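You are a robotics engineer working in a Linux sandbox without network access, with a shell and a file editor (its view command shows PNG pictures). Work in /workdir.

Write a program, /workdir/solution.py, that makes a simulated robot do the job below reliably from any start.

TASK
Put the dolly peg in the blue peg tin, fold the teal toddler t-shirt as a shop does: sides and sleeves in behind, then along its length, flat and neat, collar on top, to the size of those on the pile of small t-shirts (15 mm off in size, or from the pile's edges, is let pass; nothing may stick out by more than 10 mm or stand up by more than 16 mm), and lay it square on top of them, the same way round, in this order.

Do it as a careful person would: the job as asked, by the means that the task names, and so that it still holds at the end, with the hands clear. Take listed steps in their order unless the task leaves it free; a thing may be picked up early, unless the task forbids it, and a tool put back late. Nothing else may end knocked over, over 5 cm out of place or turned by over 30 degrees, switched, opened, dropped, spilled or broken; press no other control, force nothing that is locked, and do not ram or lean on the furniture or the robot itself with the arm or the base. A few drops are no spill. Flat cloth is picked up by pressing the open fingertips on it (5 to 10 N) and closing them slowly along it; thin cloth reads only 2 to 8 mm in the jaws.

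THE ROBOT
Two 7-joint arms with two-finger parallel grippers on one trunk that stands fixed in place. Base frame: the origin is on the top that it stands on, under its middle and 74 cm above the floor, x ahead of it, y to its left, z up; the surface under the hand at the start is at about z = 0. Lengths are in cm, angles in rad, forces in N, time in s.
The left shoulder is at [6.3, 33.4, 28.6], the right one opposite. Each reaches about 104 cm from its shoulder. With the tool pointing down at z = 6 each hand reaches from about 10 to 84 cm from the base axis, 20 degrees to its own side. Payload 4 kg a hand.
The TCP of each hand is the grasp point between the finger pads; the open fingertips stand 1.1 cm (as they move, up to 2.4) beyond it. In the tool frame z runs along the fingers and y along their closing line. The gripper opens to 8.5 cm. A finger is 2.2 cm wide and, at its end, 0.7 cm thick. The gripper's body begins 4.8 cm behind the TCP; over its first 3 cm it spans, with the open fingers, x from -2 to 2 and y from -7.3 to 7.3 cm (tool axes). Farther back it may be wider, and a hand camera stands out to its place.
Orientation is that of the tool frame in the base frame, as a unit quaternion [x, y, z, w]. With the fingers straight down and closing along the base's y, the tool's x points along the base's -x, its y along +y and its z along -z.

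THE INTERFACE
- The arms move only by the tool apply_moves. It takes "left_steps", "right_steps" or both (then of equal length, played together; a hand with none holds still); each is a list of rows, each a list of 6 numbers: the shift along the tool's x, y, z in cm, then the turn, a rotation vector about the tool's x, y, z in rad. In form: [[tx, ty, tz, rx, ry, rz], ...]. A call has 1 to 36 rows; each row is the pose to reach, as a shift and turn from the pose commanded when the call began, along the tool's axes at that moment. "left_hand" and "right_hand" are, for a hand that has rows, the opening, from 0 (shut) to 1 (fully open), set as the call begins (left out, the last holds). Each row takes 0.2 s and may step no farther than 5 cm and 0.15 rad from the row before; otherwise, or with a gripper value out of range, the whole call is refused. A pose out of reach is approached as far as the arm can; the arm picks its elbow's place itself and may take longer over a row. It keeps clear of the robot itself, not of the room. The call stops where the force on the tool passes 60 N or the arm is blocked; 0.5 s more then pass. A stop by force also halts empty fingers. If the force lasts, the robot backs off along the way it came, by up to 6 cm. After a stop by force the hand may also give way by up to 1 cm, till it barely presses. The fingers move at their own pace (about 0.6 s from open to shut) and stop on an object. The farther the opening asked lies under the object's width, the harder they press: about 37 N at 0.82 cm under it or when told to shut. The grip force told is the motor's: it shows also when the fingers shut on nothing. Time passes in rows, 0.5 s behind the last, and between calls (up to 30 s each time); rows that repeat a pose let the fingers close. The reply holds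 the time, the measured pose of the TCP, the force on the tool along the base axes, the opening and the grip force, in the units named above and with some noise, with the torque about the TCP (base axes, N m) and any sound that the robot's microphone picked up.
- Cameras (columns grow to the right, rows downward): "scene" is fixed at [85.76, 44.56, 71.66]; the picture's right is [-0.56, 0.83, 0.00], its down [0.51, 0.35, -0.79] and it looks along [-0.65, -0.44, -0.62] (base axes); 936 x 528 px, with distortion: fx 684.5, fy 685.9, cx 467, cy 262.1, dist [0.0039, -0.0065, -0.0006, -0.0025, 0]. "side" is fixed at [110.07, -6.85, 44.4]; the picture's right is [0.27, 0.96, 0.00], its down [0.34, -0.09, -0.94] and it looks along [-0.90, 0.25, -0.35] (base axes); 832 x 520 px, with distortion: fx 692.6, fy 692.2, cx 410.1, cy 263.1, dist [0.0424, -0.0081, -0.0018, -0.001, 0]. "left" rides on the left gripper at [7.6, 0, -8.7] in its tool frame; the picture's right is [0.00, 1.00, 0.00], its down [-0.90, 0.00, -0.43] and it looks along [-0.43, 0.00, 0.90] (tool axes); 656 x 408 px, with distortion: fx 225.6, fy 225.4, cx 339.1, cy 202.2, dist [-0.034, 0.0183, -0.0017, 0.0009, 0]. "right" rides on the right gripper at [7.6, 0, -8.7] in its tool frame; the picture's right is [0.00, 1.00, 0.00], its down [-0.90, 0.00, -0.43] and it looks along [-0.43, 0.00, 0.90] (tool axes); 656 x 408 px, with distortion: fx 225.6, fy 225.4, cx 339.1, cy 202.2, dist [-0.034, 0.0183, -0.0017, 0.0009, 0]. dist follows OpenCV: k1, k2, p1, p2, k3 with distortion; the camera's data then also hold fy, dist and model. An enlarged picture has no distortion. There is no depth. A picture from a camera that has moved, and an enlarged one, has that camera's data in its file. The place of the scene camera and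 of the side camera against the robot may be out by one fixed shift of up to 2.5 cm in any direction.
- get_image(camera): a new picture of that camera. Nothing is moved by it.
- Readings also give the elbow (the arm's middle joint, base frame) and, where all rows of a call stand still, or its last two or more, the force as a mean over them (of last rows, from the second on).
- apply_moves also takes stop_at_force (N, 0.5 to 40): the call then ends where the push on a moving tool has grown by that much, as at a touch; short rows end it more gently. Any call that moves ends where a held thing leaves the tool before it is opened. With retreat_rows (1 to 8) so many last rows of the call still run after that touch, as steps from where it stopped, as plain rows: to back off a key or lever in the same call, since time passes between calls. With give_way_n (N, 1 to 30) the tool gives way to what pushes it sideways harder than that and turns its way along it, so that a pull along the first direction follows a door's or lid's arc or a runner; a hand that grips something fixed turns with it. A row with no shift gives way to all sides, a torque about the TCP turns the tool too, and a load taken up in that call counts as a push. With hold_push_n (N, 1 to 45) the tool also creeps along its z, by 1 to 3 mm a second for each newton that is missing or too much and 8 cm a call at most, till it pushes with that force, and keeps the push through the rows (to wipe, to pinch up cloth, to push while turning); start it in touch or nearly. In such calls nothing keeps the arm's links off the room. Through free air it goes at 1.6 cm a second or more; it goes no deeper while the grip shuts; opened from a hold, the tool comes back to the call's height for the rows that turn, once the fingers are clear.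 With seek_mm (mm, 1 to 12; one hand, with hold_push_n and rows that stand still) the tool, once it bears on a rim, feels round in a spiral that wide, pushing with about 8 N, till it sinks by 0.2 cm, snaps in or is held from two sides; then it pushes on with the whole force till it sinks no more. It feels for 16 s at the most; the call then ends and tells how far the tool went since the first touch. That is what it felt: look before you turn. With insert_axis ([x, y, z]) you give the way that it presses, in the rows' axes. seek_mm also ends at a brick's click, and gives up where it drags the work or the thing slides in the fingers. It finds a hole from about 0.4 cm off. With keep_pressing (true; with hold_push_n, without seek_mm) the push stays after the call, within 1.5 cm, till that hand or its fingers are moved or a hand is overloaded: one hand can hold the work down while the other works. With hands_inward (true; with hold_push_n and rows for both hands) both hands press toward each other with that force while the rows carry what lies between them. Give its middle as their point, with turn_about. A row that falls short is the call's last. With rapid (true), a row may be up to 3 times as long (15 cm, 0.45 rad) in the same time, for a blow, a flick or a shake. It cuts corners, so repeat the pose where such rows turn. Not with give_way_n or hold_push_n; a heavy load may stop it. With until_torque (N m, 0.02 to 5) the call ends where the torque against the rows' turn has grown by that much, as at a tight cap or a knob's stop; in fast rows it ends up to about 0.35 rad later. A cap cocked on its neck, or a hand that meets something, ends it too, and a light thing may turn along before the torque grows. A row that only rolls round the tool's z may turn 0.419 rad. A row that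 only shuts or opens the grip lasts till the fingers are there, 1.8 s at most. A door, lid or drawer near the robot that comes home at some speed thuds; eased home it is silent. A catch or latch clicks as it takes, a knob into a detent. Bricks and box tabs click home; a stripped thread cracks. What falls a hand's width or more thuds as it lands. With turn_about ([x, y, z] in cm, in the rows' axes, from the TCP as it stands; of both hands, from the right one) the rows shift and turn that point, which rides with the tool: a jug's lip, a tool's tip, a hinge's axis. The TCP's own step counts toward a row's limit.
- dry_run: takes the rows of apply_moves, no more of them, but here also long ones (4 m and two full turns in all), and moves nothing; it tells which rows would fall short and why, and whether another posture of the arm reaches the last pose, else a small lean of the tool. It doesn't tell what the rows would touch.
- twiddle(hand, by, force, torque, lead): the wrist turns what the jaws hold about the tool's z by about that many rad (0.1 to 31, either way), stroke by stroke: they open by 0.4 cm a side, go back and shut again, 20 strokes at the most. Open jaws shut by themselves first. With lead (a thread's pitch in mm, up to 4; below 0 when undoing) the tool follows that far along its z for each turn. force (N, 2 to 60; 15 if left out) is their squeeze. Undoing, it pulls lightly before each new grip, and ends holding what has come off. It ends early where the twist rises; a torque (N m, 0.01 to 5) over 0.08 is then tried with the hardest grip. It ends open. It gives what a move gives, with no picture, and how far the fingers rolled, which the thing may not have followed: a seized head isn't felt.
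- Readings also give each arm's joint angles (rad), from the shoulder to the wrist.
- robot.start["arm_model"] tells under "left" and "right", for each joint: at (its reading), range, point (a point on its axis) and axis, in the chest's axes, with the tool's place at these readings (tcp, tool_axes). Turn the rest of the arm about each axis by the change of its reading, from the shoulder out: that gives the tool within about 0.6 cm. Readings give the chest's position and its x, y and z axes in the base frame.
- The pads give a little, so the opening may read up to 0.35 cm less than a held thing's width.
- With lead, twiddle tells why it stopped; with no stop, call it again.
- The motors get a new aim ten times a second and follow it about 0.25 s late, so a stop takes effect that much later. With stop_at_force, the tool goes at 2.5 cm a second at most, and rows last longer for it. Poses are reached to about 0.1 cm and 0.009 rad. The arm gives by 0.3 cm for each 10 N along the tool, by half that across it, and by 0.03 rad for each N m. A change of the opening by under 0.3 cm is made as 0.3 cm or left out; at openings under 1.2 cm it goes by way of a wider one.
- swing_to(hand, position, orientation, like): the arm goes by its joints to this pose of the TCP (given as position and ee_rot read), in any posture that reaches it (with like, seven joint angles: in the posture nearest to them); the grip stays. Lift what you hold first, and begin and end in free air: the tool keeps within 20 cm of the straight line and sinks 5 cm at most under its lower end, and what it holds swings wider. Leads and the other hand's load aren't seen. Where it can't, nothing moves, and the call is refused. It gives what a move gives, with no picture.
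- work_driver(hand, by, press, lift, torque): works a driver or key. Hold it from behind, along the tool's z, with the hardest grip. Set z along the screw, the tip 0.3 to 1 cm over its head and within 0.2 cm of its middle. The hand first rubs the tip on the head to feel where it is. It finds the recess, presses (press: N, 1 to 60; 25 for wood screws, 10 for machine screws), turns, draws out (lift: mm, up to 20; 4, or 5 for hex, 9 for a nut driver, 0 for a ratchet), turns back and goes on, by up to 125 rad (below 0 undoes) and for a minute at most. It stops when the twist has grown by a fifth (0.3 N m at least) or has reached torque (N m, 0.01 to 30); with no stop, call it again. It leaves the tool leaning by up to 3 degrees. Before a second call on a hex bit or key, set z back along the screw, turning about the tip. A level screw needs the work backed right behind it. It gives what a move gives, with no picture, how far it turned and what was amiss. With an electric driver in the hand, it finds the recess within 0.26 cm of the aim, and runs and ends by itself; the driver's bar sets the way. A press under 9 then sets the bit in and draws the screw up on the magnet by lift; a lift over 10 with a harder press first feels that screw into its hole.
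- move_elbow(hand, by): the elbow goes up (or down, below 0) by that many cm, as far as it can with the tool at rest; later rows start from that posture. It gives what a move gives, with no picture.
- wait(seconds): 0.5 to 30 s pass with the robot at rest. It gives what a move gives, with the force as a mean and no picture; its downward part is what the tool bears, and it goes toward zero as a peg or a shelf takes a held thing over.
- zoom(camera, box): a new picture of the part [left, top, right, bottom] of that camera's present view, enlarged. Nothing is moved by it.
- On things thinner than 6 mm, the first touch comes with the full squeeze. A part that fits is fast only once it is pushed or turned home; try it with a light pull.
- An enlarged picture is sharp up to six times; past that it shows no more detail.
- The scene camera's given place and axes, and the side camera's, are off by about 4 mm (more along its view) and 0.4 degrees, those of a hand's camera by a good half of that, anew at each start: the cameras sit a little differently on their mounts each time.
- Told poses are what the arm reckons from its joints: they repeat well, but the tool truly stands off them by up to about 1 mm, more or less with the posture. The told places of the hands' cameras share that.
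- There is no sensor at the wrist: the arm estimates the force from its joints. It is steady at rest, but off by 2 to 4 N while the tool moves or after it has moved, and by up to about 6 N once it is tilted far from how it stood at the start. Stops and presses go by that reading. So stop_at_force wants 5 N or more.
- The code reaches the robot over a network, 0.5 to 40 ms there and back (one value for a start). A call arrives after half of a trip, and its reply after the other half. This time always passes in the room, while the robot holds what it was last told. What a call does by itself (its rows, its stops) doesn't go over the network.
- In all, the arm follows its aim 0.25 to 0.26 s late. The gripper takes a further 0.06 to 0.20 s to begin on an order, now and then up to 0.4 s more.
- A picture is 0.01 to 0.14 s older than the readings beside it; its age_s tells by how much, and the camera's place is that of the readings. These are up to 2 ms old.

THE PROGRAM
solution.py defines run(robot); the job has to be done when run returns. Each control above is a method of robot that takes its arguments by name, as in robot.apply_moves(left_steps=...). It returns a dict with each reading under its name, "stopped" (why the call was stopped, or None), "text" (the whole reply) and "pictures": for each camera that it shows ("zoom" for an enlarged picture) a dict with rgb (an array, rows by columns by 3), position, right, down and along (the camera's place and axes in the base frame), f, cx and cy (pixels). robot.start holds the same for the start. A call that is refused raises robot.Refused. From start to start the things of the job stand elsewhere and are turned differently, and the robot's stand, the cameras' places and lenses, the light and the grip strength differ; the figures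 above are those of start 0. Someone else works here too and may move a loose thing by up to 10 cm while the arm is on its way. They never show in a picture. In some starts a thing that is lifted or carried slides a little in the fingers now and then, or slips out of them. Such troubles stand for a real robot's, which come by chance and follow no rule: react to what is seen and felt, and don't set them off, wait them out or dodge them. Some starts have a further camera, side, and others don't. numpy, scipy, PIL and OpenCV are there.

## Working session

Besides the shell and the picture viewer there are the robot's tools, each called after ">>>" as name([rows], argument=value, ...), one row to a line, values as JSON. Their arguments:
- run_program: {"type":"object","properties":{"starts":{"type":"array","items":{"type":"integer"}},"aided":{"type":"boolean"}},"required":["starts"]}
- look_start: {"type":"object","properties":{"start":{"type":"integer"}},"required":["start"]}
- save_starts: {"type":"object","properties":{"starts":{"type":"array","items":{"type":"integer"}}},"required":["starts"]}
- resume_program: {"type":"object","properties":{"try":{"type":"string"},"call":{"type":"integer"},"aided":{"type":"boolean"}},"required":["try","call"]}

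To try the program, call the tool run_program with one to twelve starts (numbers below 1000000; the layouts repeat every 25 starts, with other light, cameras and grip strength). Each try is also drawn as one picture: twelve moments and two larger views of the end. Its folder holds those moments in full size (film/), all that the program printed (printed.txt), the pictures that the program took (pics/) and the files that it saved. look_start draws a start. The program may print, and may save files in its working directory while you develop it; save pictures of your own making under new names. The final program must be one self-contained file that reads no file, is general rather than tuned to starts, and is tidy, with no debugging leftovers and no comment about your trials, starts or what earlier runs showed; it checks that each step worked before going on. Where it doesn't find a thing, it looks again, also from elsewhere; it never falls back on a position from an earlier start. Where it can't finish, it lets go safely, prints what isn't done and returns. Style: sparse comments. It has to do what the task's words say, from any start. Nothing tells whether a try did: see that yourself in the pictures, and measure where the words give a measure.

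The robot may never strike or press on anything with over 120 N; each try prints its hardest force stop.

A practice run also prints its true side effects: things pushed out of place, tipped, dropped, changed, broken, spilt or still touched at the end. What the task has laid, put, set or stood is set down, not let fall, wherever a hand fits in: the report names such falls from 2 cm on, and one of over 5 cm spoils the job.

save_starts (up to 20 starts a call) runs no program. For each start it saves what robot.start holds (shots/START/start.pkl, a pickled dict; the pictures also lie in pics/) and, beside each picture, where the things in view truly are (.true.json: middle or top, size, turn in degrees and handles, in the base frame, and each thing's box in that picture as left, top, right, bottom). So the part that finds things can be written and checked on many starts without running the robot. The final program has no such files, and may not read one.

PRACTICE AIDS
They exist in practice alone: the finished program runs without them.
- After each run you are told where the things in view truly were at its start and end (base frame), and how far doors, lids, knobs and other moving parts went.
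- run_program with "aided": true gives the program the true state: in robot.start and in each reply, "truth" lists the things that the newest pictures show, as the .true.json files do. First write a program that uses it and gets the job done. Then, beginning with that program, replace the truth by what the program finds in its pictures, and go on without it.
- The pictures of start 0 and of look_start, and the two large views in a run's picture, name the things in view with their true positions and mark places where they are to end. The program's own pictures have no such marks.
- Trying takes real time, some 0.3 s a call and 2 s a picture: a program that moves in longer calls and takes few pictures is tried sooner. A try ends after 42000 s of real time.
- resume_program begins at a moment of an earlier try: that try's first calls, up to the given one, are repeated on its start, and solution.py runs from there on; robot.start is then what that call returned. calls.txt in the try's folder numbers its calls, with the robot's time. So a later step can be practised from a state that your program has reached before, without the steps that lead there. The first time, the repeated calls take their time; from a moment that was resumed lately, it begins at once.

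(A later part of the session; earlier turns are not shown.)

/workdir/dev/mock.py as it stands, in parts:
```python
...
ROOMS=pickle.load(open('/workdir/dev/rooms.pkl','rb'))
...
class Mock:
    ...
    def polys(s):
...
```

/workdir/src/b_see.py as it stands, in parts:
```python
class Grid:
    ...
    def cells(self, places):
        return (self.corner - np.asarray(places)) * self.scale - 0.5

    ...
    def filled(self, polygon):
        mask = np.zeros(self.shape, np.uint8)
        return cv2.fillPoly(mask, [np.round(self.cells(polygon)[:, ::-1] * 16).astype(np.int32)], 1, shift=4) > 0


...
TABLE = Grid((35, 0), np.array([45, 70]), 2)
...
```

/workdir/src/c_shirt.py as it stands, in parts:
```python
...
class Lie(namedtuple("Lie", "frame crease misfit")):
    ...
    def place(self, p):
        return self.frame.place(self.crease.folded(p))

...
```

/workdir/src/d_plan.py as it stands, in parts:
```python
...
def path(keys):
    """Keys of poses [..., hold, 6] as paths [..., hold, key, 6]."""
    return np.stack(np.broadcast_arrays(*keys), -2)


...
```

```bash
cd /workdir; ls dev; cat dev/mock.py; cat dev/mockall.sh; cat dev/pick.py; cat dev/tops.py; cat dev/seq.sh; cat dev/ks.py; ls runs | tr '\n' ' '
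```

```text
base.py
cal.py
crop.py
dbg.py
e1.py
e2.py
e3.py
e4.py
e5.py
geo.py
kin.py
ks.py
ld.py
m2.py
mid.py
mk.sh
mock.py
mockall.sh
mont.py
pick.py
rooms.pkl
rooms.py
seq.sh
sheet.py
sv.py
t1.py
t2.py
tops.py
import sys,os,pickle,time; sys.path.insert(0,'/workdir'); sys.path.insert(0,'/workdir/dev')
import numpy as np,cv2,math,glob
from scipy.spatial.transform import Rotation as Rot
exec(''.join(open(f).read() for f in sorted(glob.glob('/workdir/src/[a-y]_*.py'))))
ROOMS=pickle.load(open('/workdir/dev/rooms.pkl','rb'))
def log(*a): pass
TEAL=(115,170,175)
KINDS=[f'arm{i}' for i in range(5,18)]+[f'body{i}' for i in range(7,18)]+[f'own{i}' for i in range(10,18)]+[f'room{i}' for i in range(10,18)]+['reach','twist']
def kind(j): return 'cross' if j==0 else 'LR'[(j-1)//42]+':'+KINDS[(j-1)%42]
def layers(frame,crease):
    p=dense(PATTERN,0.5); b=crease.beyond(p)[:,None]; n=along(crease.angle); on=p-b*n
    out=[]
    for m,q in ((b[:,0]<0,p),(b[:,0]>0,crease.mirrored(p))):
        if m.any():
            k=int(np.argmax(m&~np.roll(m,1))); out.append(frame.place(np.roll(q,-k,0)[np.roll(m,-k)]))
    return out
class Mock:
    class Refused(Exception): pass
    def __init__(s,n):
        s.start=pickle.load(open(f'/workdir/shots/{n}/start.pkl','rb')); s.room=ROOMS[n]; T=s.room['truth']
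        s.st=dict(s.start); s.st['text']=''; s.st['stopped']=None; s.ncall=0; s.worst=0; s.worker=None
        F=lambda t,a=0:Frame(xy(T[t]['centre']),math.radians(T[t]['yaw']+a))
        s.tin,s.pile,s.peg=F('blue peg tin'),F('folded red t-shirt',90),F('dolly peg'); s.cloth=[s.room['heap']]; s.cz=0.5; s.print=None; s.pegz=1; s.q={}
        s.pegheld=None
    def rep(s,**k): s.ncall+=1; return dict(s.st,**k)
    def setp(s,h,p,r,q7=None):
        s.st[h+'_position']=[float(v) for v in p]; s.st[h+'_ee_rot']=list(r.as_quat())
        if q7 is not None: s.st[h+'_joint angles']=[0]*6+[q7]
        b=s.worker.bot; keep=b.last; b.last=s.st; q=b.measured(h); b.last=keep
        s.st[h+'_joint angles']=[0]*6+[SIGN[h]*float(b.arm[h].twist(q))]; s.q[h]=q
    def swing_to(s,hand,position,orientation,like):
        s.setp(hand,np.array(position),Rot.from_quat(orientation),like[6]); s.st['time']+=6; return s.rep()
    def apply_moves(s,**k):
        hs=[h for h in SIDES if h+'_steps' in k]; n=len(k[hs[0]+'_steps']); assert 1<=n<=36 and all(len(k[h+'_steps'])==n for h in hs)
        assert all(h in hs for h in SIDES if h+'_hand' in k)
        base={h:(np.array(s.st[h+'_position']),Rot.from_quat(s.st[h+'_ee_rot'])) for h in hs}
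        for h in hs:
            if h+'_hand' in k:
                w=k[h+'_hand']*8.5; s.st[h+'_width']=max(.3,w)
                if abs(w-0.9)<.01: s.st[h+'_width']=1.3; s.pegheld=h; print('   peg off',(s.peg.local(s.q[h][:2])).round(2))
                elif s.pegheld==h: s.pegheld=None; s.peg=Frame(s.q[h][:2],s.q[h][3]); print('   peg in tin at',s.tin.local(s.peg.centre).round(1),round(wrap(s.peg.angle-s.tin.angle),2))
        P=[]
        for i in range(n):
            for h in hs:
                r=np.array(k[h+'_steps'][i]); prev=np.array(k[h+'_steps'][i-1]) if i else np.zeros(6)
                a=(Rot.from_rotvec(prev[3:]).inv()*Rot.from_rotvec(r[3:])).magnitude()
                assert np.linalg.norm(r[:3]-prev[:3])<=5 and a<=.15,(prev,r,a)
                s.setp(h,base[h][0]+base[h][1].apply(r[:3]),base[h][1]*Rot.from_rotvec(r[3:]))
            P.append([s.q[h] for h in SIDES])
        f=s.worker.planner.faults(np.array(P))
        if f.max()>3 and s.st['time']>0 and not (s.worker.room.tin and min(norm(q[:2]-s.tin.centre) for q in P[-1])<4):
            i,j=np.unravel_index(f.argmax(),f.shape); print('   FAULT',round(f.max(),1),kind(j),np.round(P[i],1).tolist())
        s.st['time']=round(s.st['time']+.2*n+.5,2); return s.rep()
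    def dry_run(s,**k): return s.rep(text='every row is in reach')
    def cam(s,h):
        p,r=np.array(s.st[h+'_position']),Rot.from_quat(s.st[h+'_ee_rot'])
        return dict(position=p+r.apply([7.6,0,-8.7]),right=r.apply([0,1,0]),down=r.apply(unit([-.9,0,-.43])),along=r.apply(unit([-.43,0,.9])),f=225.6,cx=339.1,cy=202.2)
    def polys(s):
        yield s.room['top'],0,(200,158,104)
        for o in s.room['others']: yield o,1,(40,40,40)
        yield s.tin.place(rectangle((8,15))),3.2,(60,85,150)
        yield s.pile.place([(-8.6,-9.5),(8.6,-9.5),(8.6,7.5),(4.8,9.5),(-4.8,9.5),(-8.6,7.5)]),3.2,(190,90,80)
        if not s.pegheld:
            if norm(s.peg.centre-s.tin.centre)>4: yield s.peg.place(rectangle((2.6,10.2))),1,(140,110,73)
            yield s.peg.place(rectangle((1.4,9))),1,(235,190,125); yield s.peg.place([(-.17,-4.5),(.17,-4.5),(.17,1),(-.17,1)]),1,(90,70,46)
        for c in s.cloth: yield c,s.cz,TEAL
        if s.print is not None: yield s.print,s.cz,(240,240,235)
    def draw(s,pic):
        im=np.zeros((408,656,3),np.uint8); im[:]=(150,75,40)
        for poly,z,col in s.polys():
            poly=dense(np.asarray(poly),2.0); uv=project(pic,np.c_[poly,np.full(len(poly),z)]); uv=uv[np.isfinite(uv).all(1)]
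            if len(uv)>2: cv2.fillPoly(im,[np.clip(uv*8,-3e4,3e4).astype(np.int32)],col,cv2.LINE_AA,3)
        pic['rgb']=im; return pic
    def get_image(s,camera): return s.rep(pictures={camera:s.draw(s.cam(camera))})
    def zoom(s,camera,box):
        p=s.cam(camera); k=min(656/(box[2]-box[0]),408/(box[3]-box[1]))
        p.update(f=p['f']*k,cx=328+(p['cx']-(box[0]+box[2])/2)*k,cy=204+(p['cy']-(box[1]+box[3])/2)*k)
        return s.rep(pictures={'zoom':s.draw(p)})
def trial(n,seed=0,peg=True):
    M=Mock(n); rng=np.random.default_rng(seed); W=Worker(M); M.worker=W; ims=[]; t0=time.time()
    for h in SIDES: M.q[h]=W.bot.cmd[h]
    handle=W.handle; got={}
    def h2(routes,*a):
        r=handle(routes,*a); got['r']=r[0]; return r
    W.handle=h2
    class SW(ShirtWork):
        hung=0
        def move(self,stage,keys,costs,frames,middle,*a):
            self.planner.tried.clear(); t=time.time(); ok=super().move(stage,keys,costs,frames,middle,*a); r=got['r']
            if not ok:
                print(f'  {stage}: NO ROUTE'); self.fails=getattr(self,'fails',0)+1
                for f,p in sorted(self.planner.tried,key=lambda t:t[0].max())[:2]:
                    i,j=np.unravel_index(f.argmax(),f.shape); print('      best',round(f.max(),1),kind(j),'key',i,'of',len(p),np.round(p[i],1).tolist())
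                if self.fails>2: raise Trouble('stuck')
                return ok
            f=Frame(np.reshape(frames.centre,(-1,2))[r.index],self.angle); M.print=None; M.cz=.5; w=self.width/2
            c0=np.broadcast_to(costs,np.size(frames.angle))[r.index]
            print(f'  {stage:7s} cost {c0:5.1f}+{r.cost-c0:4.1f} at {f.centre.round()} {math.degrees(f.angle):4.0f} hands {r.hands} pinch lean {norm(r.poses[1,r.hands,4:]).round(2)} max lean {norm(r.poses[:,r.hands,4:]).max(0).round(2)} end {norm(r.poses[-2,r.hands,4:]).round(2)} {time.time()-t:.1f}s')
            if stage=='kite': M.cloth=[f.place([(0,1),(8,-24),(7,-35),(0,-44),(-7,-35),(-9,-22)])]
            if stage in('hung','cuffs'):
                self.hung+=1
                if stage=='hung':
                    k=rng.choice([-1,1]); a,b=CUFF*(k,1),HEM*(-k,1); nrm=unit(left_of(b-a))*rng.choice([-1,1]); cr=Crease(heading(nrm),a@nrm)
                    g=Frame(0,f.angle+math.pi/2-heading(nrm)); M.cloth=layers(Frame(f.centre-g.way((a+b)/2),g.angle),cr)
                else: M.cloth=layers(Frame(f.place([0,-9.7]),f.angle),Crease(math.pi/2,9.7))
            if stage=='open':
                M.cloth=[f.place(PATTERN)]
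                if rng.random()<.5: M.print=f.place(rectangle((10,7))+(0,4))
            if stage=='side':
                M.cloth=layers(f,side_crease(-np.sign(middle[0]),w))
            if stage=='strip': M.cloth=[f.place(np.clip(PATTERN,(-w,-99),(w,99)))]
            if stage=='packet':
                g=Frame(f.place([0,38.3/2-19.8]),f.angle); M.cloth=[g.place(np.clip(PATTERN,(-w,19.8-self.length),(w,99)))]; M.cz=1
            if stage=='stacked':
                g=Frame(f.place([0,self.length/2-19.8]),f.angle); M.cloth=[g.place(np.clip(PATTERN,(-w,19.8-self.length),(w,99)))]; M.cz=5.1; M.print=g.place(rectangle((10,7))+(0,4))
            im=np.zeros(TABLE.shape+(3,),np.uint8)
            for poly,z,col in M.polys(): im[TABLE.filled(poly)]=col[::-1]
            im[self.room.to_posts<0]=255
            for h,col in zip(r.hands,[[(0,255,255),(255,0,255)][h] for h in r.hands]):
                cv2.polylines(im,[TABLE.cells(r.poses[:,h,:2])[:,::-1].astype(np.int32)],False,col,1)
            im=im[10:,40:240].copy(); cv2.putText(im,f'{n} {stage} {r.cost:.0f}',(2,14),0,.5,(255,255,255),1); ims.append(im)
            if len(ims)>11: raise Trouble('too many')
            return ok
    try:
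        shots=W.survey()
        if peg: PegWork(W).run(shots)
        else: M.peg=M.tin
        SW(W,shots).run(); res='done'
    except Trouble as e: res=f'TROUBLE {e}'
    print(n,res,'calls',M.ncall,'sim',round(M.st['time']),'cpu',round(time.time()-t0),flush=True)
    return ims
if __name__=='__main__':
    L=[int(a) for a in sys.argv[2].split(',')] if len(sys.argv)>2 and sys.argv[2]!='all' else list(ROOMS)
    for n in L:
        print('layout',n); ims=trial(n,n,'nopeg' not in sys.argv); ims=(ims+[np.zeros((170,200,3),np.uint8)]*8)[:8]
        cv2.imwrite(f'/workdir/v/m{n}.png',np.hstack(ims))
cd /workdir; export OMP_NUM_THREADS=1 OPENBLAS_NUM_THREADS=1
python3 dev/mock.py x ${1:-0,1,2,3,4,5,6,7,8,9,10,11} $3 > /tmp/ma.txt 2>&1 &
python3 dev/mock.py x ${2:-12,13,14,15,16,17,19,20,21,22,23,24} $3 > /tmp/mb.txt 2>&1; wait
import sys,glob,cv2,numpy as np,re
# pick.py RUN width cols  start:n,start:n,... | stage
run=sys.argv[1]; w=int(sys.argv[2]); k=int(sys.argv[3]); fs=[]
for a in sys.argv[4].split(','):
    if ':' in a:
        s,n=a.split(':'); fs+=glob.glob(f'/workdir/runs/{run}_start{s}/top{n}_*.jpg')
    else: fs+=sorted(glob.glob(f'/workdir/runs/{run}_start*/top*_{a}.jpg'),key=lambda f:[int(x) for x in re.findall(r'\d+',f)])
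ims=[]
for f in fs:
    im=cv2.resize(cv2.imread(f),(w,w),interpolation=cv2.INTER_AREA); t=re.search(r'start(\d+)',f).group(1)+' '+f.split('/top')[1][:-4]
    cv2.putText(im,t,(3,w-6),0,.5,(0,0,0),3); cv2.putText(im,t,(3,w-6),0,.5,(0,255,255),1); ims.append(im)
while len(ims)%k: ims.append(ims[0]*0)
cv2.imwrite('/workdir/v/s.jpg',np.vstack([np.hstack(ims[i:i+k]) for i in range(0,len(ims),k)]),[1,90])
import sys,glob,cv2,numpy as np,re
run=sys.argv[1]; lo,hi=int(sys.argv[2]),int(sys.argv[3]); w=int(sys.argv[4]) if len(sys.argv)>4 else 260
dirs=sorted(glob.glob(f'/workdir/runs/{run}_start*'),key=lambda d:int(d.split('start')[1]))
if len(sys.argv)>5: dirs=[d for d in dirs if d.split('start')[1] in sys.argv[5].split(',')]
rows=[]
for d in dirs:
    fs={int(re.search(r'top(\d+)',f).group(1)):f for f in glob.glob(d+'/top*.jpg')}; r=[]
    for i in range(lo,hi+1):
        j=i if i>0 else max(fs,default=0)+i
        im=cv2.resize(cv2.imread(fs[j]),(w,w),interpolation=cv2.INTER_AREA) if j in fs else np.zeros((w,w,3),np.uint8)
        if j in fs:
            t=d.split('start')[1]+' '+fs[j].split('/top')[1][:-4]
            cv2.putText(im,t,(3,w-6),0,.45,(0,0,0),3); cv2.putText(im,t,(3,w-6),0,.45,(0,255,255),1)
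        r.append(im)
    rows.append(np.hstack(r))
k=max(1,2000//rows[0].shape[1])
while len(rows)%k: rows.append(rows[0]*0)
cv2.imwrite('/workdir/v/s.jpg',np.vstack([np.hstack(rows[i:i+k]) for i in range(0,len(rows),k)]),[1,88])
cd /workdir; for d in $(ls -d runs/$1_start* | sort -t t -k3 -n); do echo -n "${d##*start}: "; grep -E "^MOVE|NO ROUTE|pinch False|carry False|^end|Error" $d/log.txt | sed -E 's/.*pinch False.*/(p!)/; s/.*carry False.*/(c!)/; s/MOVE //; s/ +NO ROUTE.*/NR/' | tr '\n' ' '; tail -1 $d/printed.txt | cut -c1-60; done
import sys,glob,cv2,numpy as np,re
# ks.py cols width dir...
k,w=int(sys.argv[1]),int(sys.argv[2]); ims=[]
for a in sys.argv[3:]:
    for d in sorted(glob.glob(f'/workdir/runs/{a}*')):
        import os
        for f in sorted(glob.glob(d+'/k*.jpg')+glob.glob(d+'/top*.jpg'),key=os.path.getmtime):
            im=cv2.imread(f); h=int(w*.625)
            if '/top' in f:
                if os.environ.get('NOTOP'): continue
                im=cv2.resize(im,(h,h),interpolation=cv2.INTER_AREA); im=np.hstack([im,np.zeros((h,w-h,3),np.uint8)]); cv2.putText(im,d.split('/')[-1],(h+2,14),0,.4,(0,255,255),1)
            ims.append(cv2.resize(im,(w,h),interpolation=cv2.INTER_AREA))
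        while len(ims)%k: ims.append(ims[0]*0)
cv2.imwrite('/workdir/v/s.jpg',np.vstack([np.hstack(ims[i:i+k]) for i in range(0,len(ims),k)]),[1,88])
003_start18 004_start12 004_start18 004_start24 005_start12 005_start18 005_start2 005_start22 005_start24 005_start37 005_start43 005_start49 006_start43 007_start43 008_start43 009_start100 009_start101 009_start102 009_start103 009_start104 009_start105 009_start106 009_start107 009_start108 009_start109 009_start110 009_start111 010_start112 010_start113 010_start114 010_start115 010_start116 010_start117 010_start119 010_start120 010_start121 010_start122 010_start123 010_start124 011_start102 011_start127 011_start152 011_start177 011_start2 011_start202 011_start227 011_start252 011_start27 011_start277 011_start52 011_start77 012_start27 013_start1 013_start3 014_start300 014_start302 014_start303 014_start308 014_start309 014_start312 014_start313 014_start314 014_start316 014_start322 014_start323 014_start324 015_start327 015_start334 015_start337 015_start347 015_start349 015_start352 015_start359 015_start362 015_start374 015_start377 015_start384 015_start387 016_start337 017_start337 018_start337 019_start337 020_start337 021_start337 022_start337 023_start337 024_start337 025_start337 cams337.pkl 
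```

```bash
cd /workdir; sh dev/seq.sh 015; python3 dev/tops.py 015 1 13 150
```

```text
327: kite hung cuffs open cuffs open NR kite NR kite hung cuffs open cuffs NR kite hung open end 2946 Not finished (dev limit): the t-shirt is not neatly folded o
334: kite hung cuffs open open kite hung cuffs open NR kite hung cuffs open end 3077 Not finished (dev limit): the t-shirt is not neatly folded o
337: kite hung cuffs open side strip packet NR open side strip NR side kite hung open end 3091 Not finished (dev limit): the t-shirt is not neatly folded o
347: kite hung cuffs open cuffs open kite hung open open cuffs open end 3013 Not finished (dev limit): the t-shirt is not neatly folded o
349: kite hung cuffs open open cuffs open open cuffs open open cuffs end 2968 Not finished (dev limit): the t-shirt is not neatly folded o
352: kite hung cuffs open kite hung kite hung cuffs open kite hung end 2875 Not finished (dev limit): the t-shirt is not neatly folded o
359: kite hung cuffs open (p!) open kite hung open cuffs open cuffs open end 2748 Not finished (dev limit): the t-shirt is not neatly folded o
362: kite hung cuffs open open side kite hung open open cuffs open end 2940 Not finished (dev limit): the t-shirt is not neatly folded o
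374: kite hung cuffs open kite hung open open cuffs open kite hung end 2861 Not finished (dev limit): the t-shirt is not neatly folded o
377: kite hung cuffs open open side strip packet stacked kite hung kite end 3175 Not finished (dev limit): the t-shirt is not neatly folded o
384: kite hung cuffs open cuffs open kite hung cuffs (p!) cuffs kite hung end 2797 Not finished (dev limit): the t-shirt is not neatly folded o
387: kite hung cuffs kite kite hung open (c!) cuffs open side strip packet end 2907 Not finished (dev limit): the t-shirt is not neatly folded o
```

View /workdir/v/s.jpg

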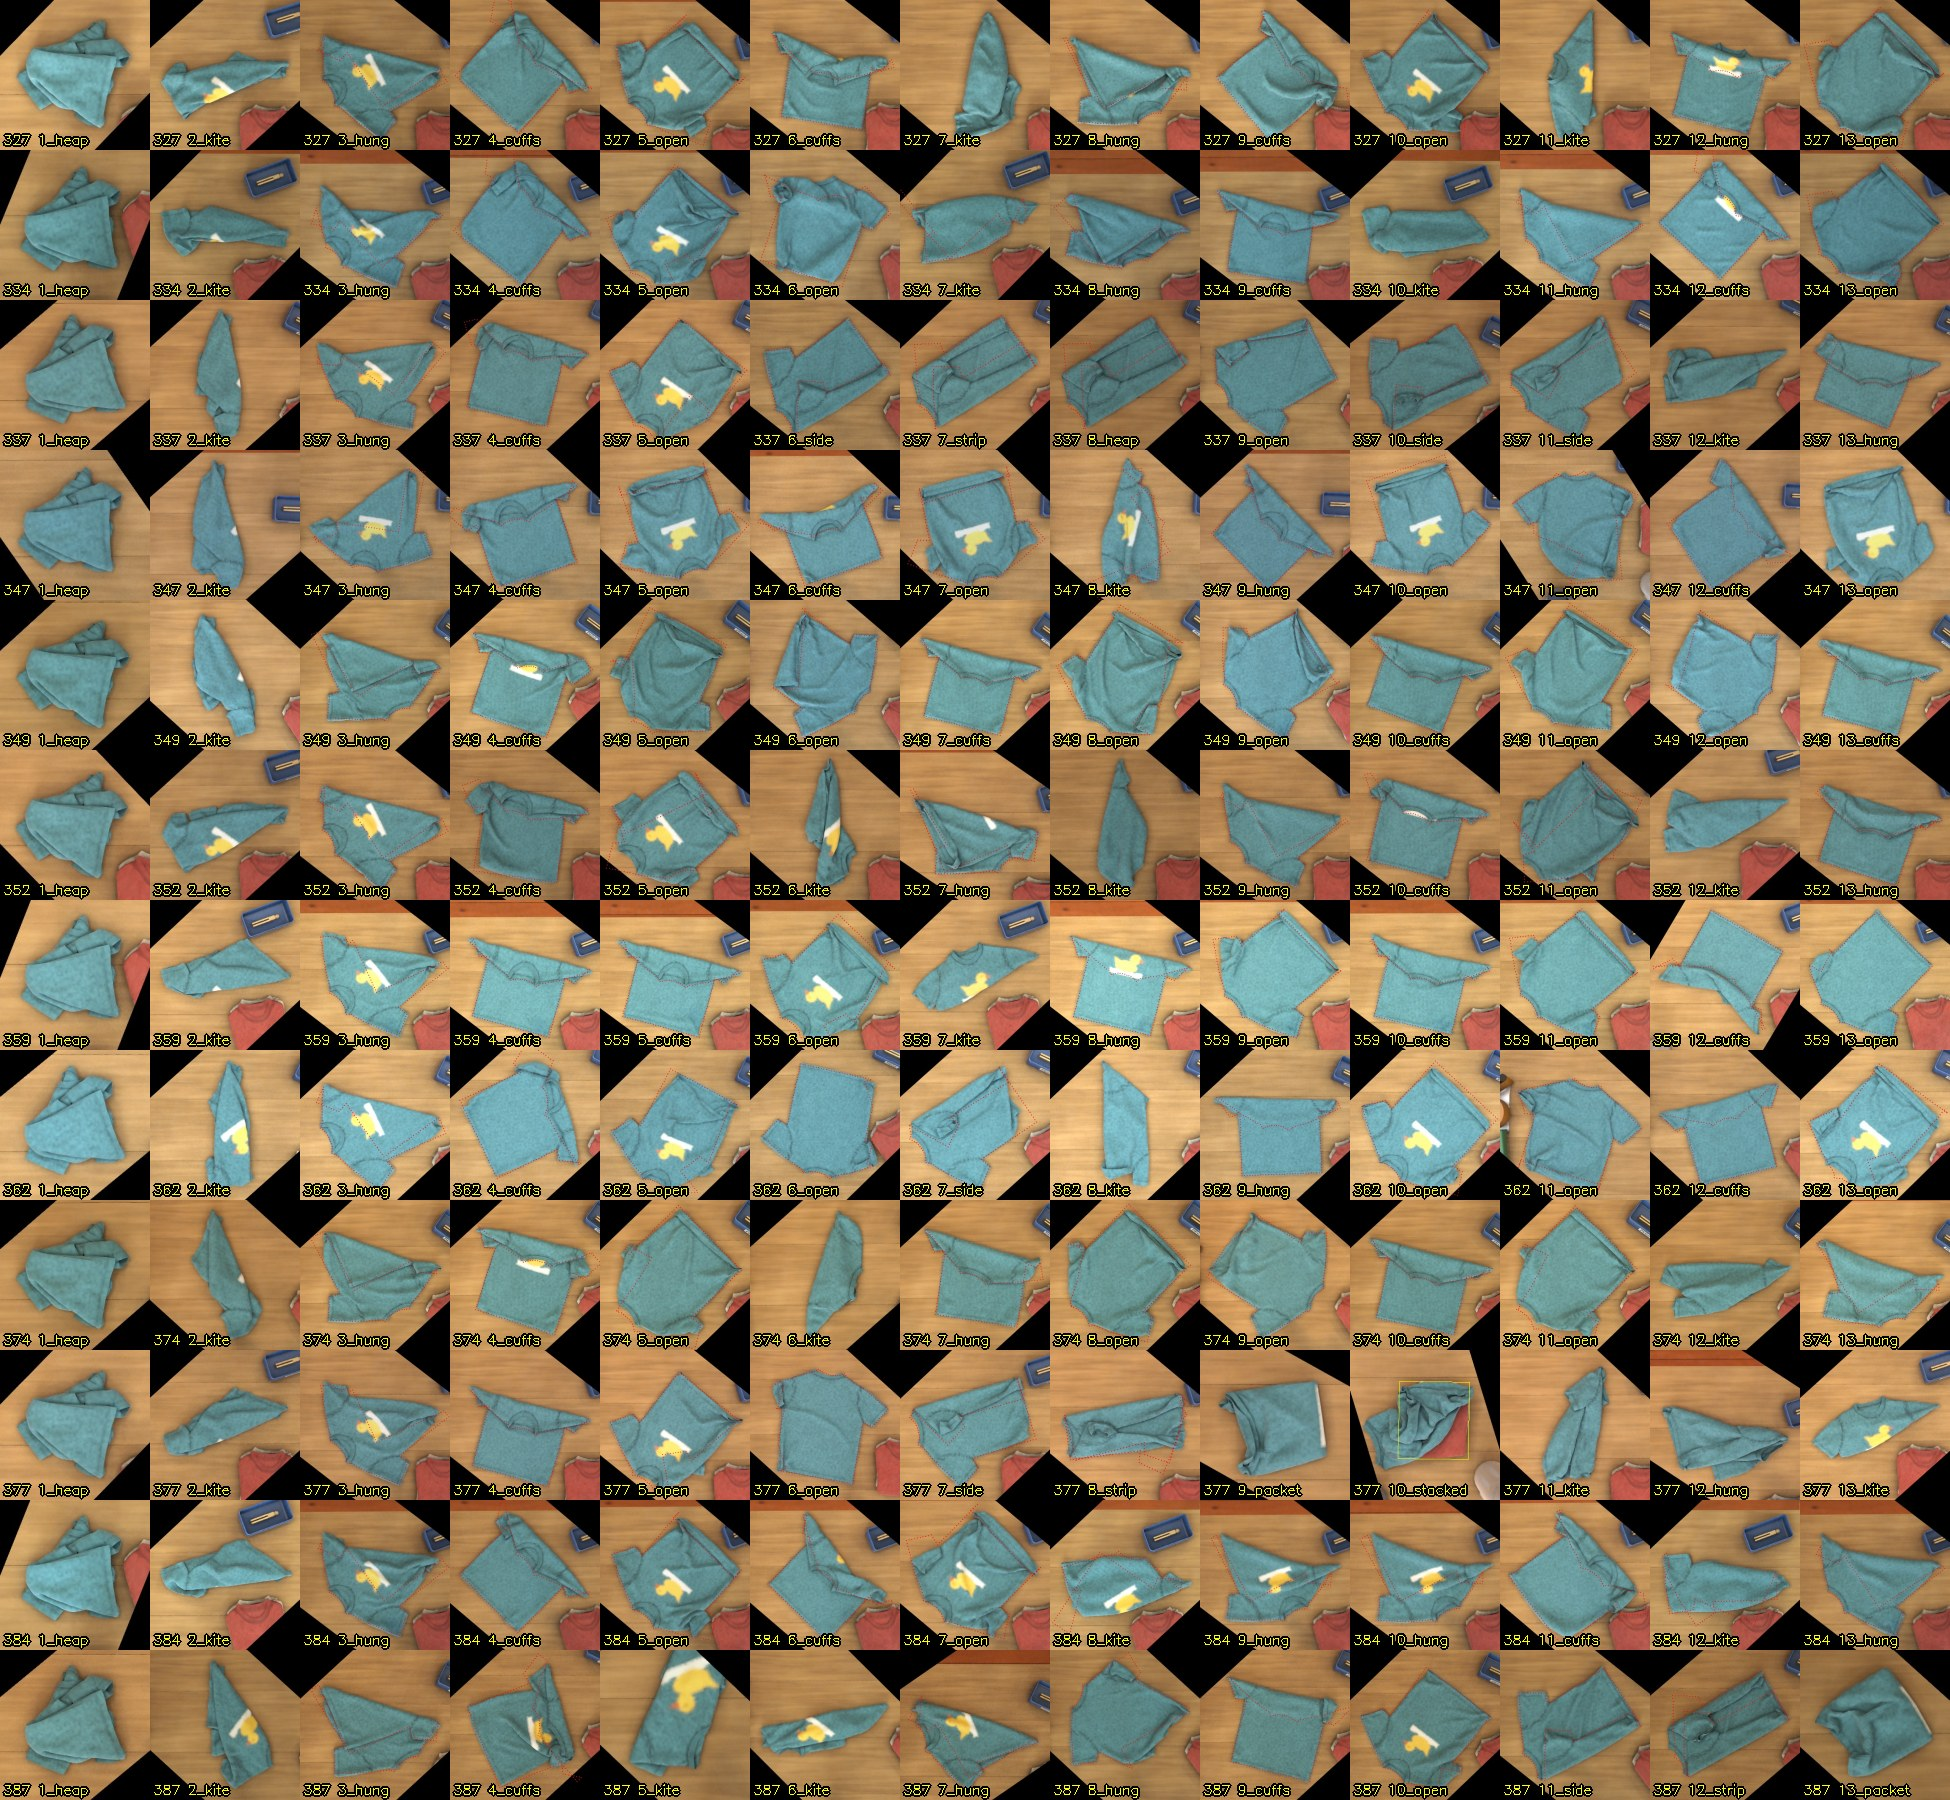

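```bash
cd /workdir; cat > dev/lay.py <<'E'
import sys; sys.path.insert(0,'/workdir/dev'); sys.argv=['x']
import mock; from mock import *
ims=[]
for n in sorted(ROOMS):
    M=Mock(n); im=np.zeros(TABLE.shape+(3,),np.uint8)
    for poly,z,col in M.polys(): im[TABLE.filled(poly)]=col[::-1]
    im=cv2.resize(im,None,fx=1.5,fy=1.5,interpolation=cv2.INTER_AREA)
    px=lambda p:tuple(int(v) for v in (TABLE.cells(p)[::-1]*1.5))
    for p in ((6.3,33.4),(6.3,-33.4),(0,0)): cv2.circle(im,px(np.array(p)),16,(255,255,255),-1)
    cv2.arrowedLine(im,px(M.pile.centre),px(M.pile.place([0,9])),(0,255,255),1)
    for x in range(0,81,20): cv2.line(im,px(np.array([x,70])),px(np.array([x,-70])),(90,90,90),1)
    for y in range(-60,61,20): cv2.line(im,px(np.array([-10,y])),px(np.array([80,y])),(90,90,90),1)
    cv2.putText(im,f'{n}',(4,20),0,.7,(255,255,255),2); ims.append(im)
while len(ims)%5: ims.append(ims[0]*0)
cv2.imwrite('/workdir/v/s.jpg',np.vstack([np.hstack(ims[i:i+5]) for i in range(0,len(ims),5)]),[1,88])
E
python3 dev/lay.py
```

```text
(no output)
```

View /workdir/v/s.jpg

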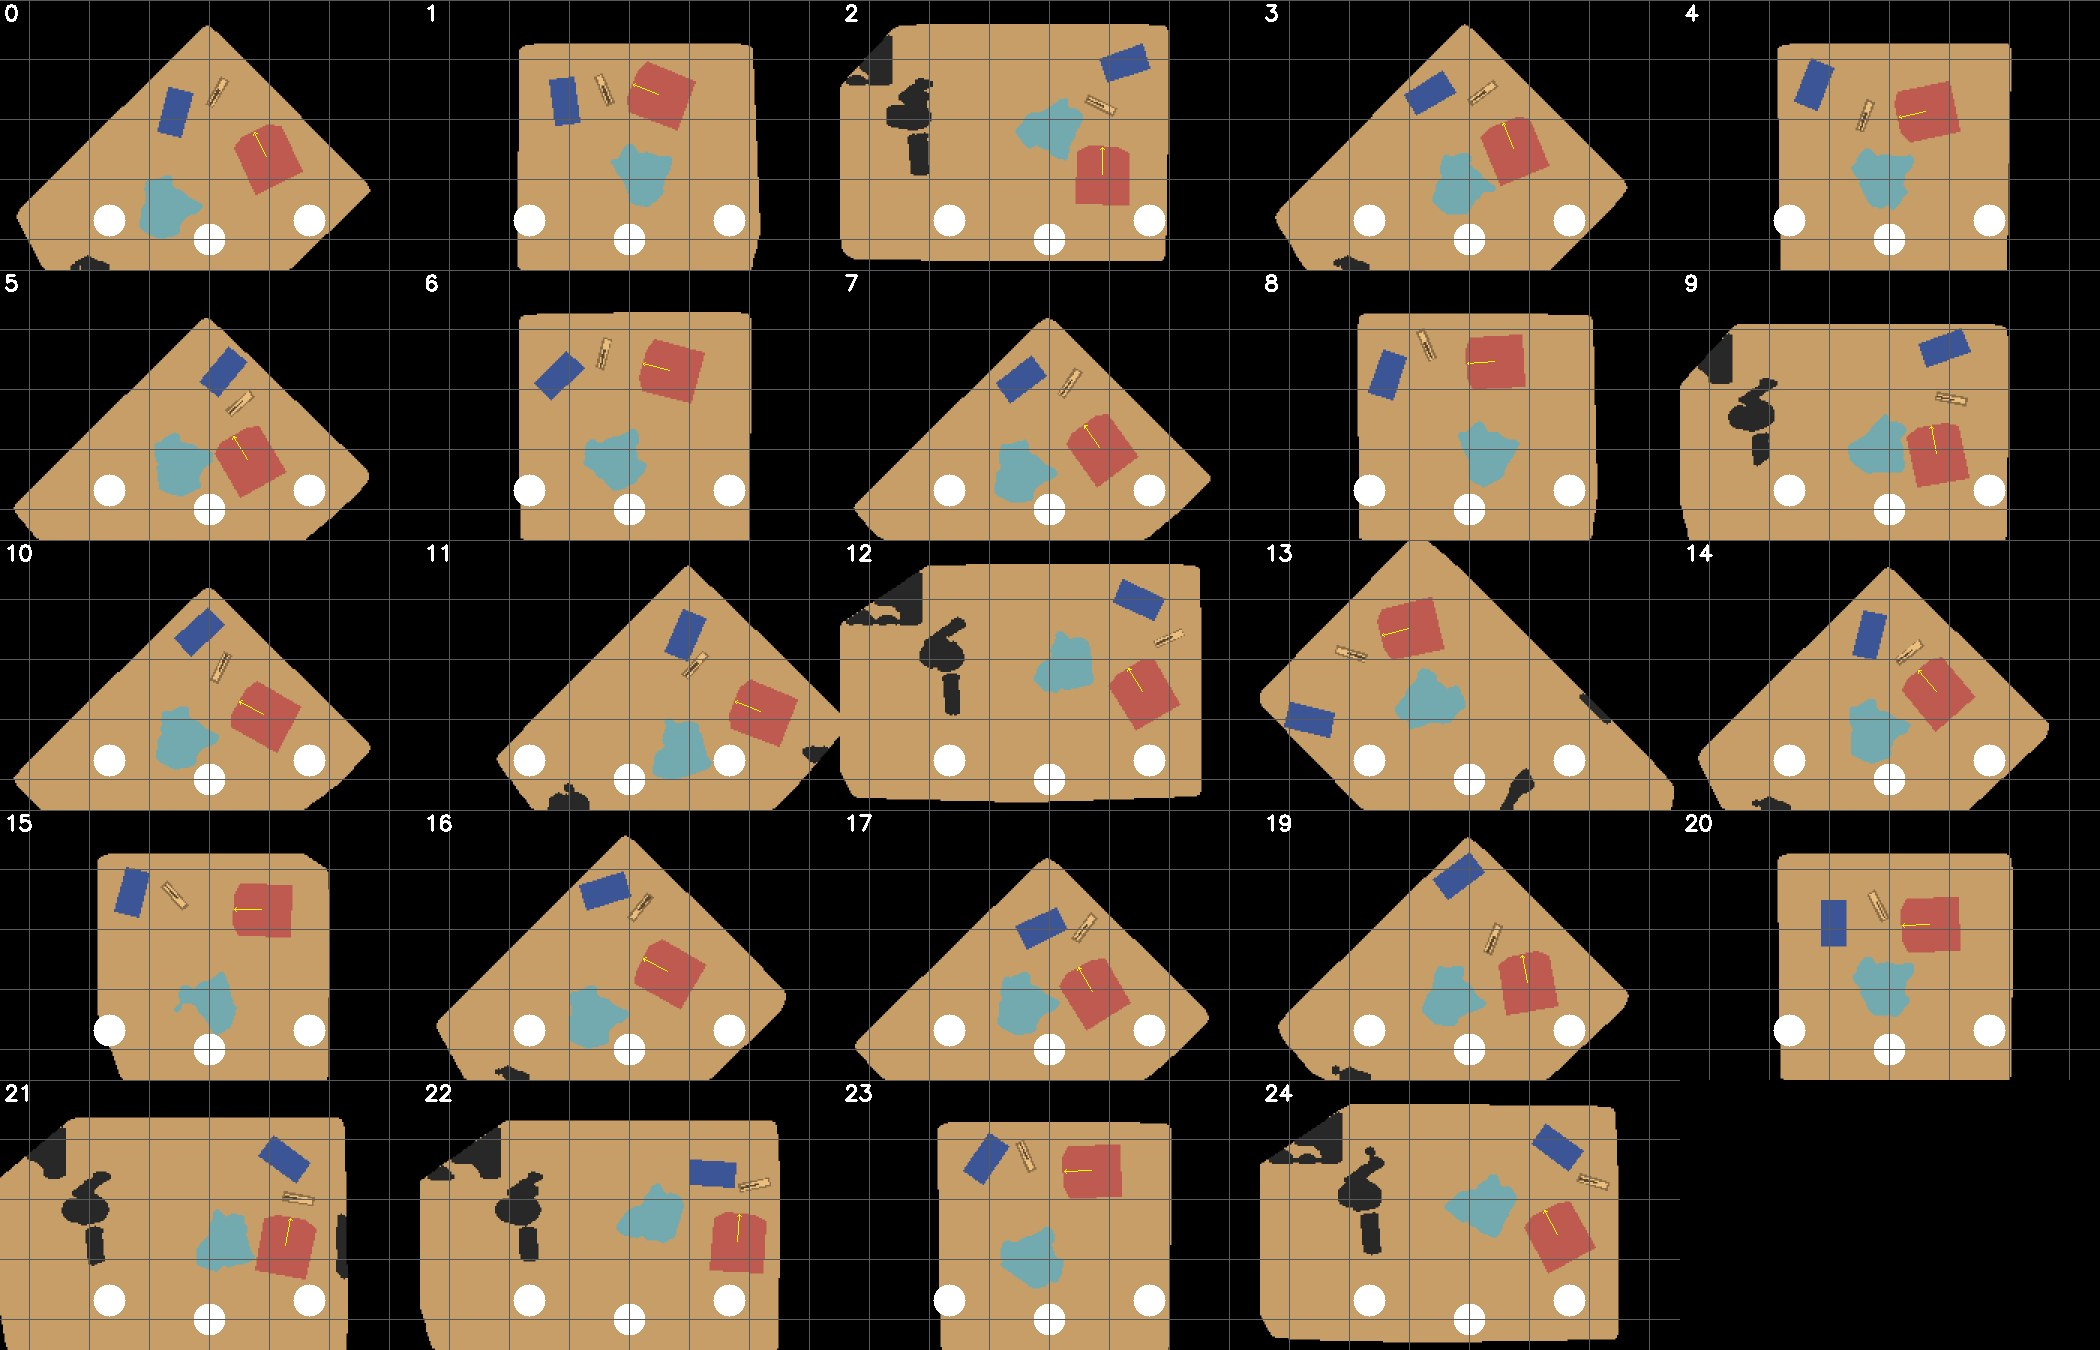

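```bash
cd /workdir; grep -v joints runs/024_start337/log.txt | cut -c1-330 | head -40; for s in 337 362 377 387; do echo == $s; grep -E "variant" runs/015_start$s/log.txt; grep -A4 -E "SEE [0-9]+ (side|strip|packet)" runs/015_start$s/log.txt | grep -E "SEE|area|lie " | cut -c1-150 | sed -E 's/\| l .*//'; done
```

```text
Q dict(mode='G2',inset=1.8,jaws=5,pitch=0.0,drag=9,gx=6.5)
variant None
MOVE stacked
[  113r 300.4s]  pinch True {'right': [35.34, -4.01, 0.05, 3.71, 0.1, 0.06], 'left': [46.29, 2.99, 0.05, 3.71, -0.1, -0.06]}  | l [46.7, 3.1, 3.1] w0.88 g8.8 F[0.1, 0.4, 9.6] | r [35.2, -3.9, 3.1] w0.88 g18.7 F[-1.6, 2.3, 9.1]
        tee [[39.8,14.7,0.7],[27.6,8.0,1.3],[41.7,6.2,1.1],[36.1,7.8,0.9]] neck [29.7,10.2,0.2] top 4.0 open 0.28
[  174r 305.1s] part  | l [41.0, -16.0, 24.7] w0.75 g7.0 F[0.3, 0.6, 0.4] | r [47.8, -27.8, 24.8] w0.82 g17.9 F[-0.1, 0.3, -0.1]
        tee [[38.2,-15.5,8.4],[45.1,-28.9,8.4],[42.1,-19.1,15.7],[43.4,-21.9,11.2]] neck [46.5,-25.1,5.2] top 25.6 open 0.11
[  194r 306.6s] part  | l [29.0, -23.4, 18.3] w0.75 g6.5 F[0.2, -0.1, 0.0] | r [35.3, -35.2, 18.6] w0.82 g17.5 F[-0.3, -0.2, 0.9]
        tee [[29.1,-20.5,4.1],[37.2,-34.5,4.2],[29.4,-27.0,9.1],[31.7,-28.4,4.8]] neck [40.2,-29.3,1.6] top 19.4 open 0.17
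[  215r 308.1s]  carry True {'right': [26.14, -40.39, 5.8, 5.25, -0.06, 0.05], 'left': [19.45, -29.24, 5.8, 4.83, -0.41, -0.24]}  | l [20.4, -28.7, 8.0] w0.75 g6.8 F[0.5, 0.5, 1.1] | r [26.2, -40.5, 8.3] w0.82 g17.5 F[-0.5, 0.6, 0.8]
        tee [[26.8,-20.5,5.1],[36.0,-36.3,4.9],[25.2,-29.2,5.9],[31.2,-28.8,4.9]] neck [38.6,-30.1,4.2] top 9.2 open 0.29
   -> stacked angle 31 place [29.0, -31.1] took 245r
[  253r 317.3s] SEE 1 stacked  | l [46.0, 51.0, 28.4] w2.96 g0.0 F[0.2, -0.8, -0.8] | r [25.5, -31.4, 48.5] w8.53 g0.1 F[-0.1, -1.5, -0.6]
        tee [[26.9,-20.4,4.5],[36.1,-36.2,4.8],[25.3,-29.0,5.8],[31.2,-28.8,4.9]] neck [38.7,-30.1,4.2] top 8.0 open 0.34
        area 392 print 63 block [28.7, -31.2] 32.2 size [19.5, 21.5] ragged 0.9 | true centre [27.0, -32.7, 5.3] size None yaw None
        corners vs pile [[-1.2, 0.5], [0.6, 0.9], [1.0, -1.0], [-0.7, -1.5]]
   CANNOT right hand would fall short: row 14 (row 14: joint 4 at its end (1 is at the shoulder); short by 1.1 cm and 0.07 rad; no clear posture reaches the last pose from here; it does with the tool turned by [0.227, 0.14, 0.0] rad about the base axes) {'left': [46.0, 51.0, 26.0, 3.6, 0.0, 0.0], 'right': [19.9, -29.6, 11.1, 3.7
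   swing left [46.0, 51.0, 26.0, 3.6, 0.0, 0.0] True
   swing right [46.0, -51.0, 26.0, 2.7, 0.0, 0.0] True
   CANNOT right hand would fall short: row 14 (row 14: joint 4 at its end (1 is at the shoulder); short by 1.1 cm and 0.07 rad; no clear posture reaches the last pose from here; it does with the tool turned by [0.227, 0.14, 0.0] rad about the base axes) {'left': [46.0, 51.0, 26.0, 3.6, 0.0, 0.0], 'right': [19.9, -29.6, 11.1, 3.7
[  265r 331.4s]    GO CUT  | l [46.0, 51.0, 28.4] w2.96 g0.1 F[0.8, 0.2, -0.4] | r [22.0, -31.2, 14.8] w8.53 g0.1 F[-0.2, -0.8, 1.0]
        tee [[26.9,-20.4,4.5],[36.1,-36.2,4.8],[25.3,-29.0,5.8],[31.2,-28.8,4.9]] neck [38.7,-30.1,4.2] top 8.0 open 0.34
        right hand out of reach, approached as far as the arm can: row 9 (row 9: joint 4 at its end (1 is at the shoulder); short by 3.0 cm and 0.07 rad)
pat -6 -7 8.0
[  270r 338.5s]    GO CUT  | l [46.0, 51.0, 28.4] w2.96 g0.1 F[-0.3, 0.1, -0.6] | r [23.1, -34.7, 13.6] w2.99 g0.1 F[0.2, -0.6, 0.3]
        tee [[26.9,-20.4,4.5],[36.1,-36.2,4.8],[25.3,-29.0,5.8],[31.2,-28.8,4.9]] neck [38.7,-30.1,4.2] top 8.0 open 0.34
        right hand out of reach, approached as far as the arm can: row 2 (row 2: joint 4 at its end (1 is at the shoulder); short by 2.6 cm and 0.0 rad)
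pat 0 -7 8.0
pat 6 -7 7.5
pat 6 -1 7.5
pat 0 -1 7.5
[  321r 348.1s]    GO CUT  | l [46.0, 51.0, 28.4] w2.96 g0.1 F[-0.2, 0.0, -0.6] | r [25.2, -26.4, 9.4] w2.99 g0.0 F[-0.7, 0.5, 0.5]
        tee [[26.9,-20.4,4.4],[36.5,-36.2,4.5],[25.3,-29.0,5.5],[31.2,-28.8,4.8]] neck [38.7,-30.2,4.2] top 7.4 open 0.34
        right hand out of reach, approached as far as the arm can: row 4 (row 4: joint 4 at its end (1 is at the shoulder); short by 0.9 cm and 0.0 rad)
pat -6 -1 7.4
[  330r 351.7s] SEE 2 stacked  | l [46.0, 51.0, 28.4] w2.96 g0.0 F[-0.2, 0.0, -0.6] | r [26.9, -32.5, 48.5] w8.53 g0.0 F[-0.7, 0.0, 0.5]
        tee [[26.9,-20.4,4.5],[36.5,-36.2,4.5],[25.3,-29.0,5.5],[31.2,-28.8,4.8]] neck [38.7,-30.2,4.2] top 7.5 open 0.34
        area 398 print 64 block [28.8, -31.3] 32.0 size [19.8, 21.5] ragged 0.9 | true centre [27.0, -32.9, 5.0] size None yaw None
        corners vs pile [[-1.1, 0.6], [0.9, 0.9], [1.3, -1.1], [-0.7, -1.4]]
end 331
== 337
variant {'ROCK': 0, 'EDGE_YAW': 1.5707963267948966, 'PERP': True, 'FOLD_INSET': 0.6, 'PITCH': 0.85, 'ARCH': 0.45, 'LEAN': 0.4, 'WIPE': 0, 'FIRST_LOSS': 3, 'SIDE_LOSS': 3, 'STACK_PITCH': 0.6}
[ 1510r 233.0s] SEE 6 side  
        area 896 print 0 block [42.5, 1.0] 115.3 size [24.0, 37.4] ragged 4.1
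        lie [39.7, -1.9] 127 crease 174.8 8.1 misfit 0.23
[ 1601r 255.0s] SEE 7 strip  
        area 727 print 0 block [40.7, -0.9] 123.2 size [19.4, 38.7] ragged 1.3
        lie [37.1, -3.9] 124 crease 178.3 4.9 misfit 0.79
[ 2098r 342.9s] SEE 10 side  
        area 932 print 0 block [45.8, -0.0] 108.6 size [24.1, 35.2] ragged 5.8
        lie [43.4, -3.7] 117 crease 179.3 8.9 misfit 0.36
[ 2448r 390.7s] SEE 11 side  
        area 851 print 0 block [38.8, -2.4] 130.7 size [22.6, 36.2] ragged 6.1
        lie [42.9, -1.4] 123 crease -2.1 8.1 misfit 0.77
== 362
variant {'ROCK': 0, 'EDGE_YAW': 0, 'PERP': False, 'FOLD_INSET': 1.2, 'PITCH': 0.85, 'ARCH': 0.3, 'LEAN': 0, 'WIPE': 4, 'FIRST_LOSS': 2, 'SIDE_LOSS': 2, 'STACK_PITCH': 0.85}
[ 1688r 266.4s] SEE 7 side  
        area 844 print 0 block [37.5, -1.4] 130.5 size [22.9, 36.3] ragged 6.6
        lie [41.4, -0.8] 124 crease -1.5 8.6 misfit 0.97
== 377
variant {'ROCK': 0.45, 'EDGE_YAW': 0, 'PERP': False, 'FOLD_INSET': 1.2, 'PITCH': 0.55, 'ARCH': 0.7, 'LEAN': 0, 'WIPE': 4, 'FIRST_LOSS': 1, 'SIDE_LOSS': 1, 'STACK_PITCH': 0.6}
[ 1796r 284.4s] SEE 7 side  
        area 855 print 0 block [40.2, 0.5] 117.7 size [22.4, 37.1] ragged 5.4
        lie [44.4, 1.1] 107 crease -0.6 7.2 misfit 0.43
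[ 1984r 309.4s] SEE 8 strip  
        area 569 print 0 block [46.1, 1.9] 98.7 size [15.3, 38.0] ragged 1.6
        lie [52.8, 2.2] 277 crease -176.5 0.9 misfit 1.05
[ 2207r 342.1s] SEE 9 packet  
        area 301 print 0 block [43.9, 14.5] 101.8 size [17.2, 20.1] ragged 0.6
== 387
variant {'ROCK': 0.45, 'EDGE_YAW': 0, 'PERP': False, 'FOLD_INSET': 1.2, 'PITCH': 0.85, 'ARCH': 0.7, 'LEAN': 0.4, 'WIPE': 0, 'FIRST_LOSS': 3, 'SIDE_LOSS': 3, 'STACK_PITCH': 0.3}
[ 2602r 426.0s] SEE 11 side  
        area 883 print 0 block [43.0, -0.3] 111.9 size [23.7, 35.9] ragged 4.9
        lie [40.2, -3.5] 122 crease 177.7 7.8 misfit 0.27
[ 2719r 453.4s] SEE 12 strip  
        area 670 print 0 block [40.5, -1.8] 120.1 size [17.7, 38.7] ragged 0.5
        lie [36.1, -5.0] 121 crease 179.0 3.3 misfit 0.82
[ 2903r 494.3s] SEE 13 packet  
        area 332 print 0 block [34.6, 8.9] 121.2 size [18.4, 19.8] ragged 0.2
```

```bash
cd /workdir; tail -32 runs/024_start337/calls.txt | cut -c1-160; ls cache
```

```text
172 306.7 s zoom
173 308.1 s apply_moves
174 308.2 s zoom
175 308.2 s zoom
176 308.3 s zoom
177 309.5 s apply_moves
178 310.6 s apply_moves
179 310.6 s zoom
180 310.7 s dry_run
181 317.3 s apply_moves
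182 317.3 s get_image
183 317.4 s zoom
184 317.5 s zoom
185 317.6 s zoom
186 318.3 s dry_run
187 320.8 s swing_to
188 327.9 s swing_to
189 328.6 s dry_run
190 331.4 s apply_moves
191 332.3 s dry_run
192 337.5 s apply_moves
193 338.5 s apply_moves
194 341.5 s apply_moves
195 343.6 s apply_moves
196 345.8 s apply_moves
197 348.1 s apply_moves
198 348.2 s dry_run
199 351.7 s apply_moves
200 351.8 s get_image
201 351.9 s zoom
202 351.9 s zoom
203 352.0 s zoom
337.pkl
```

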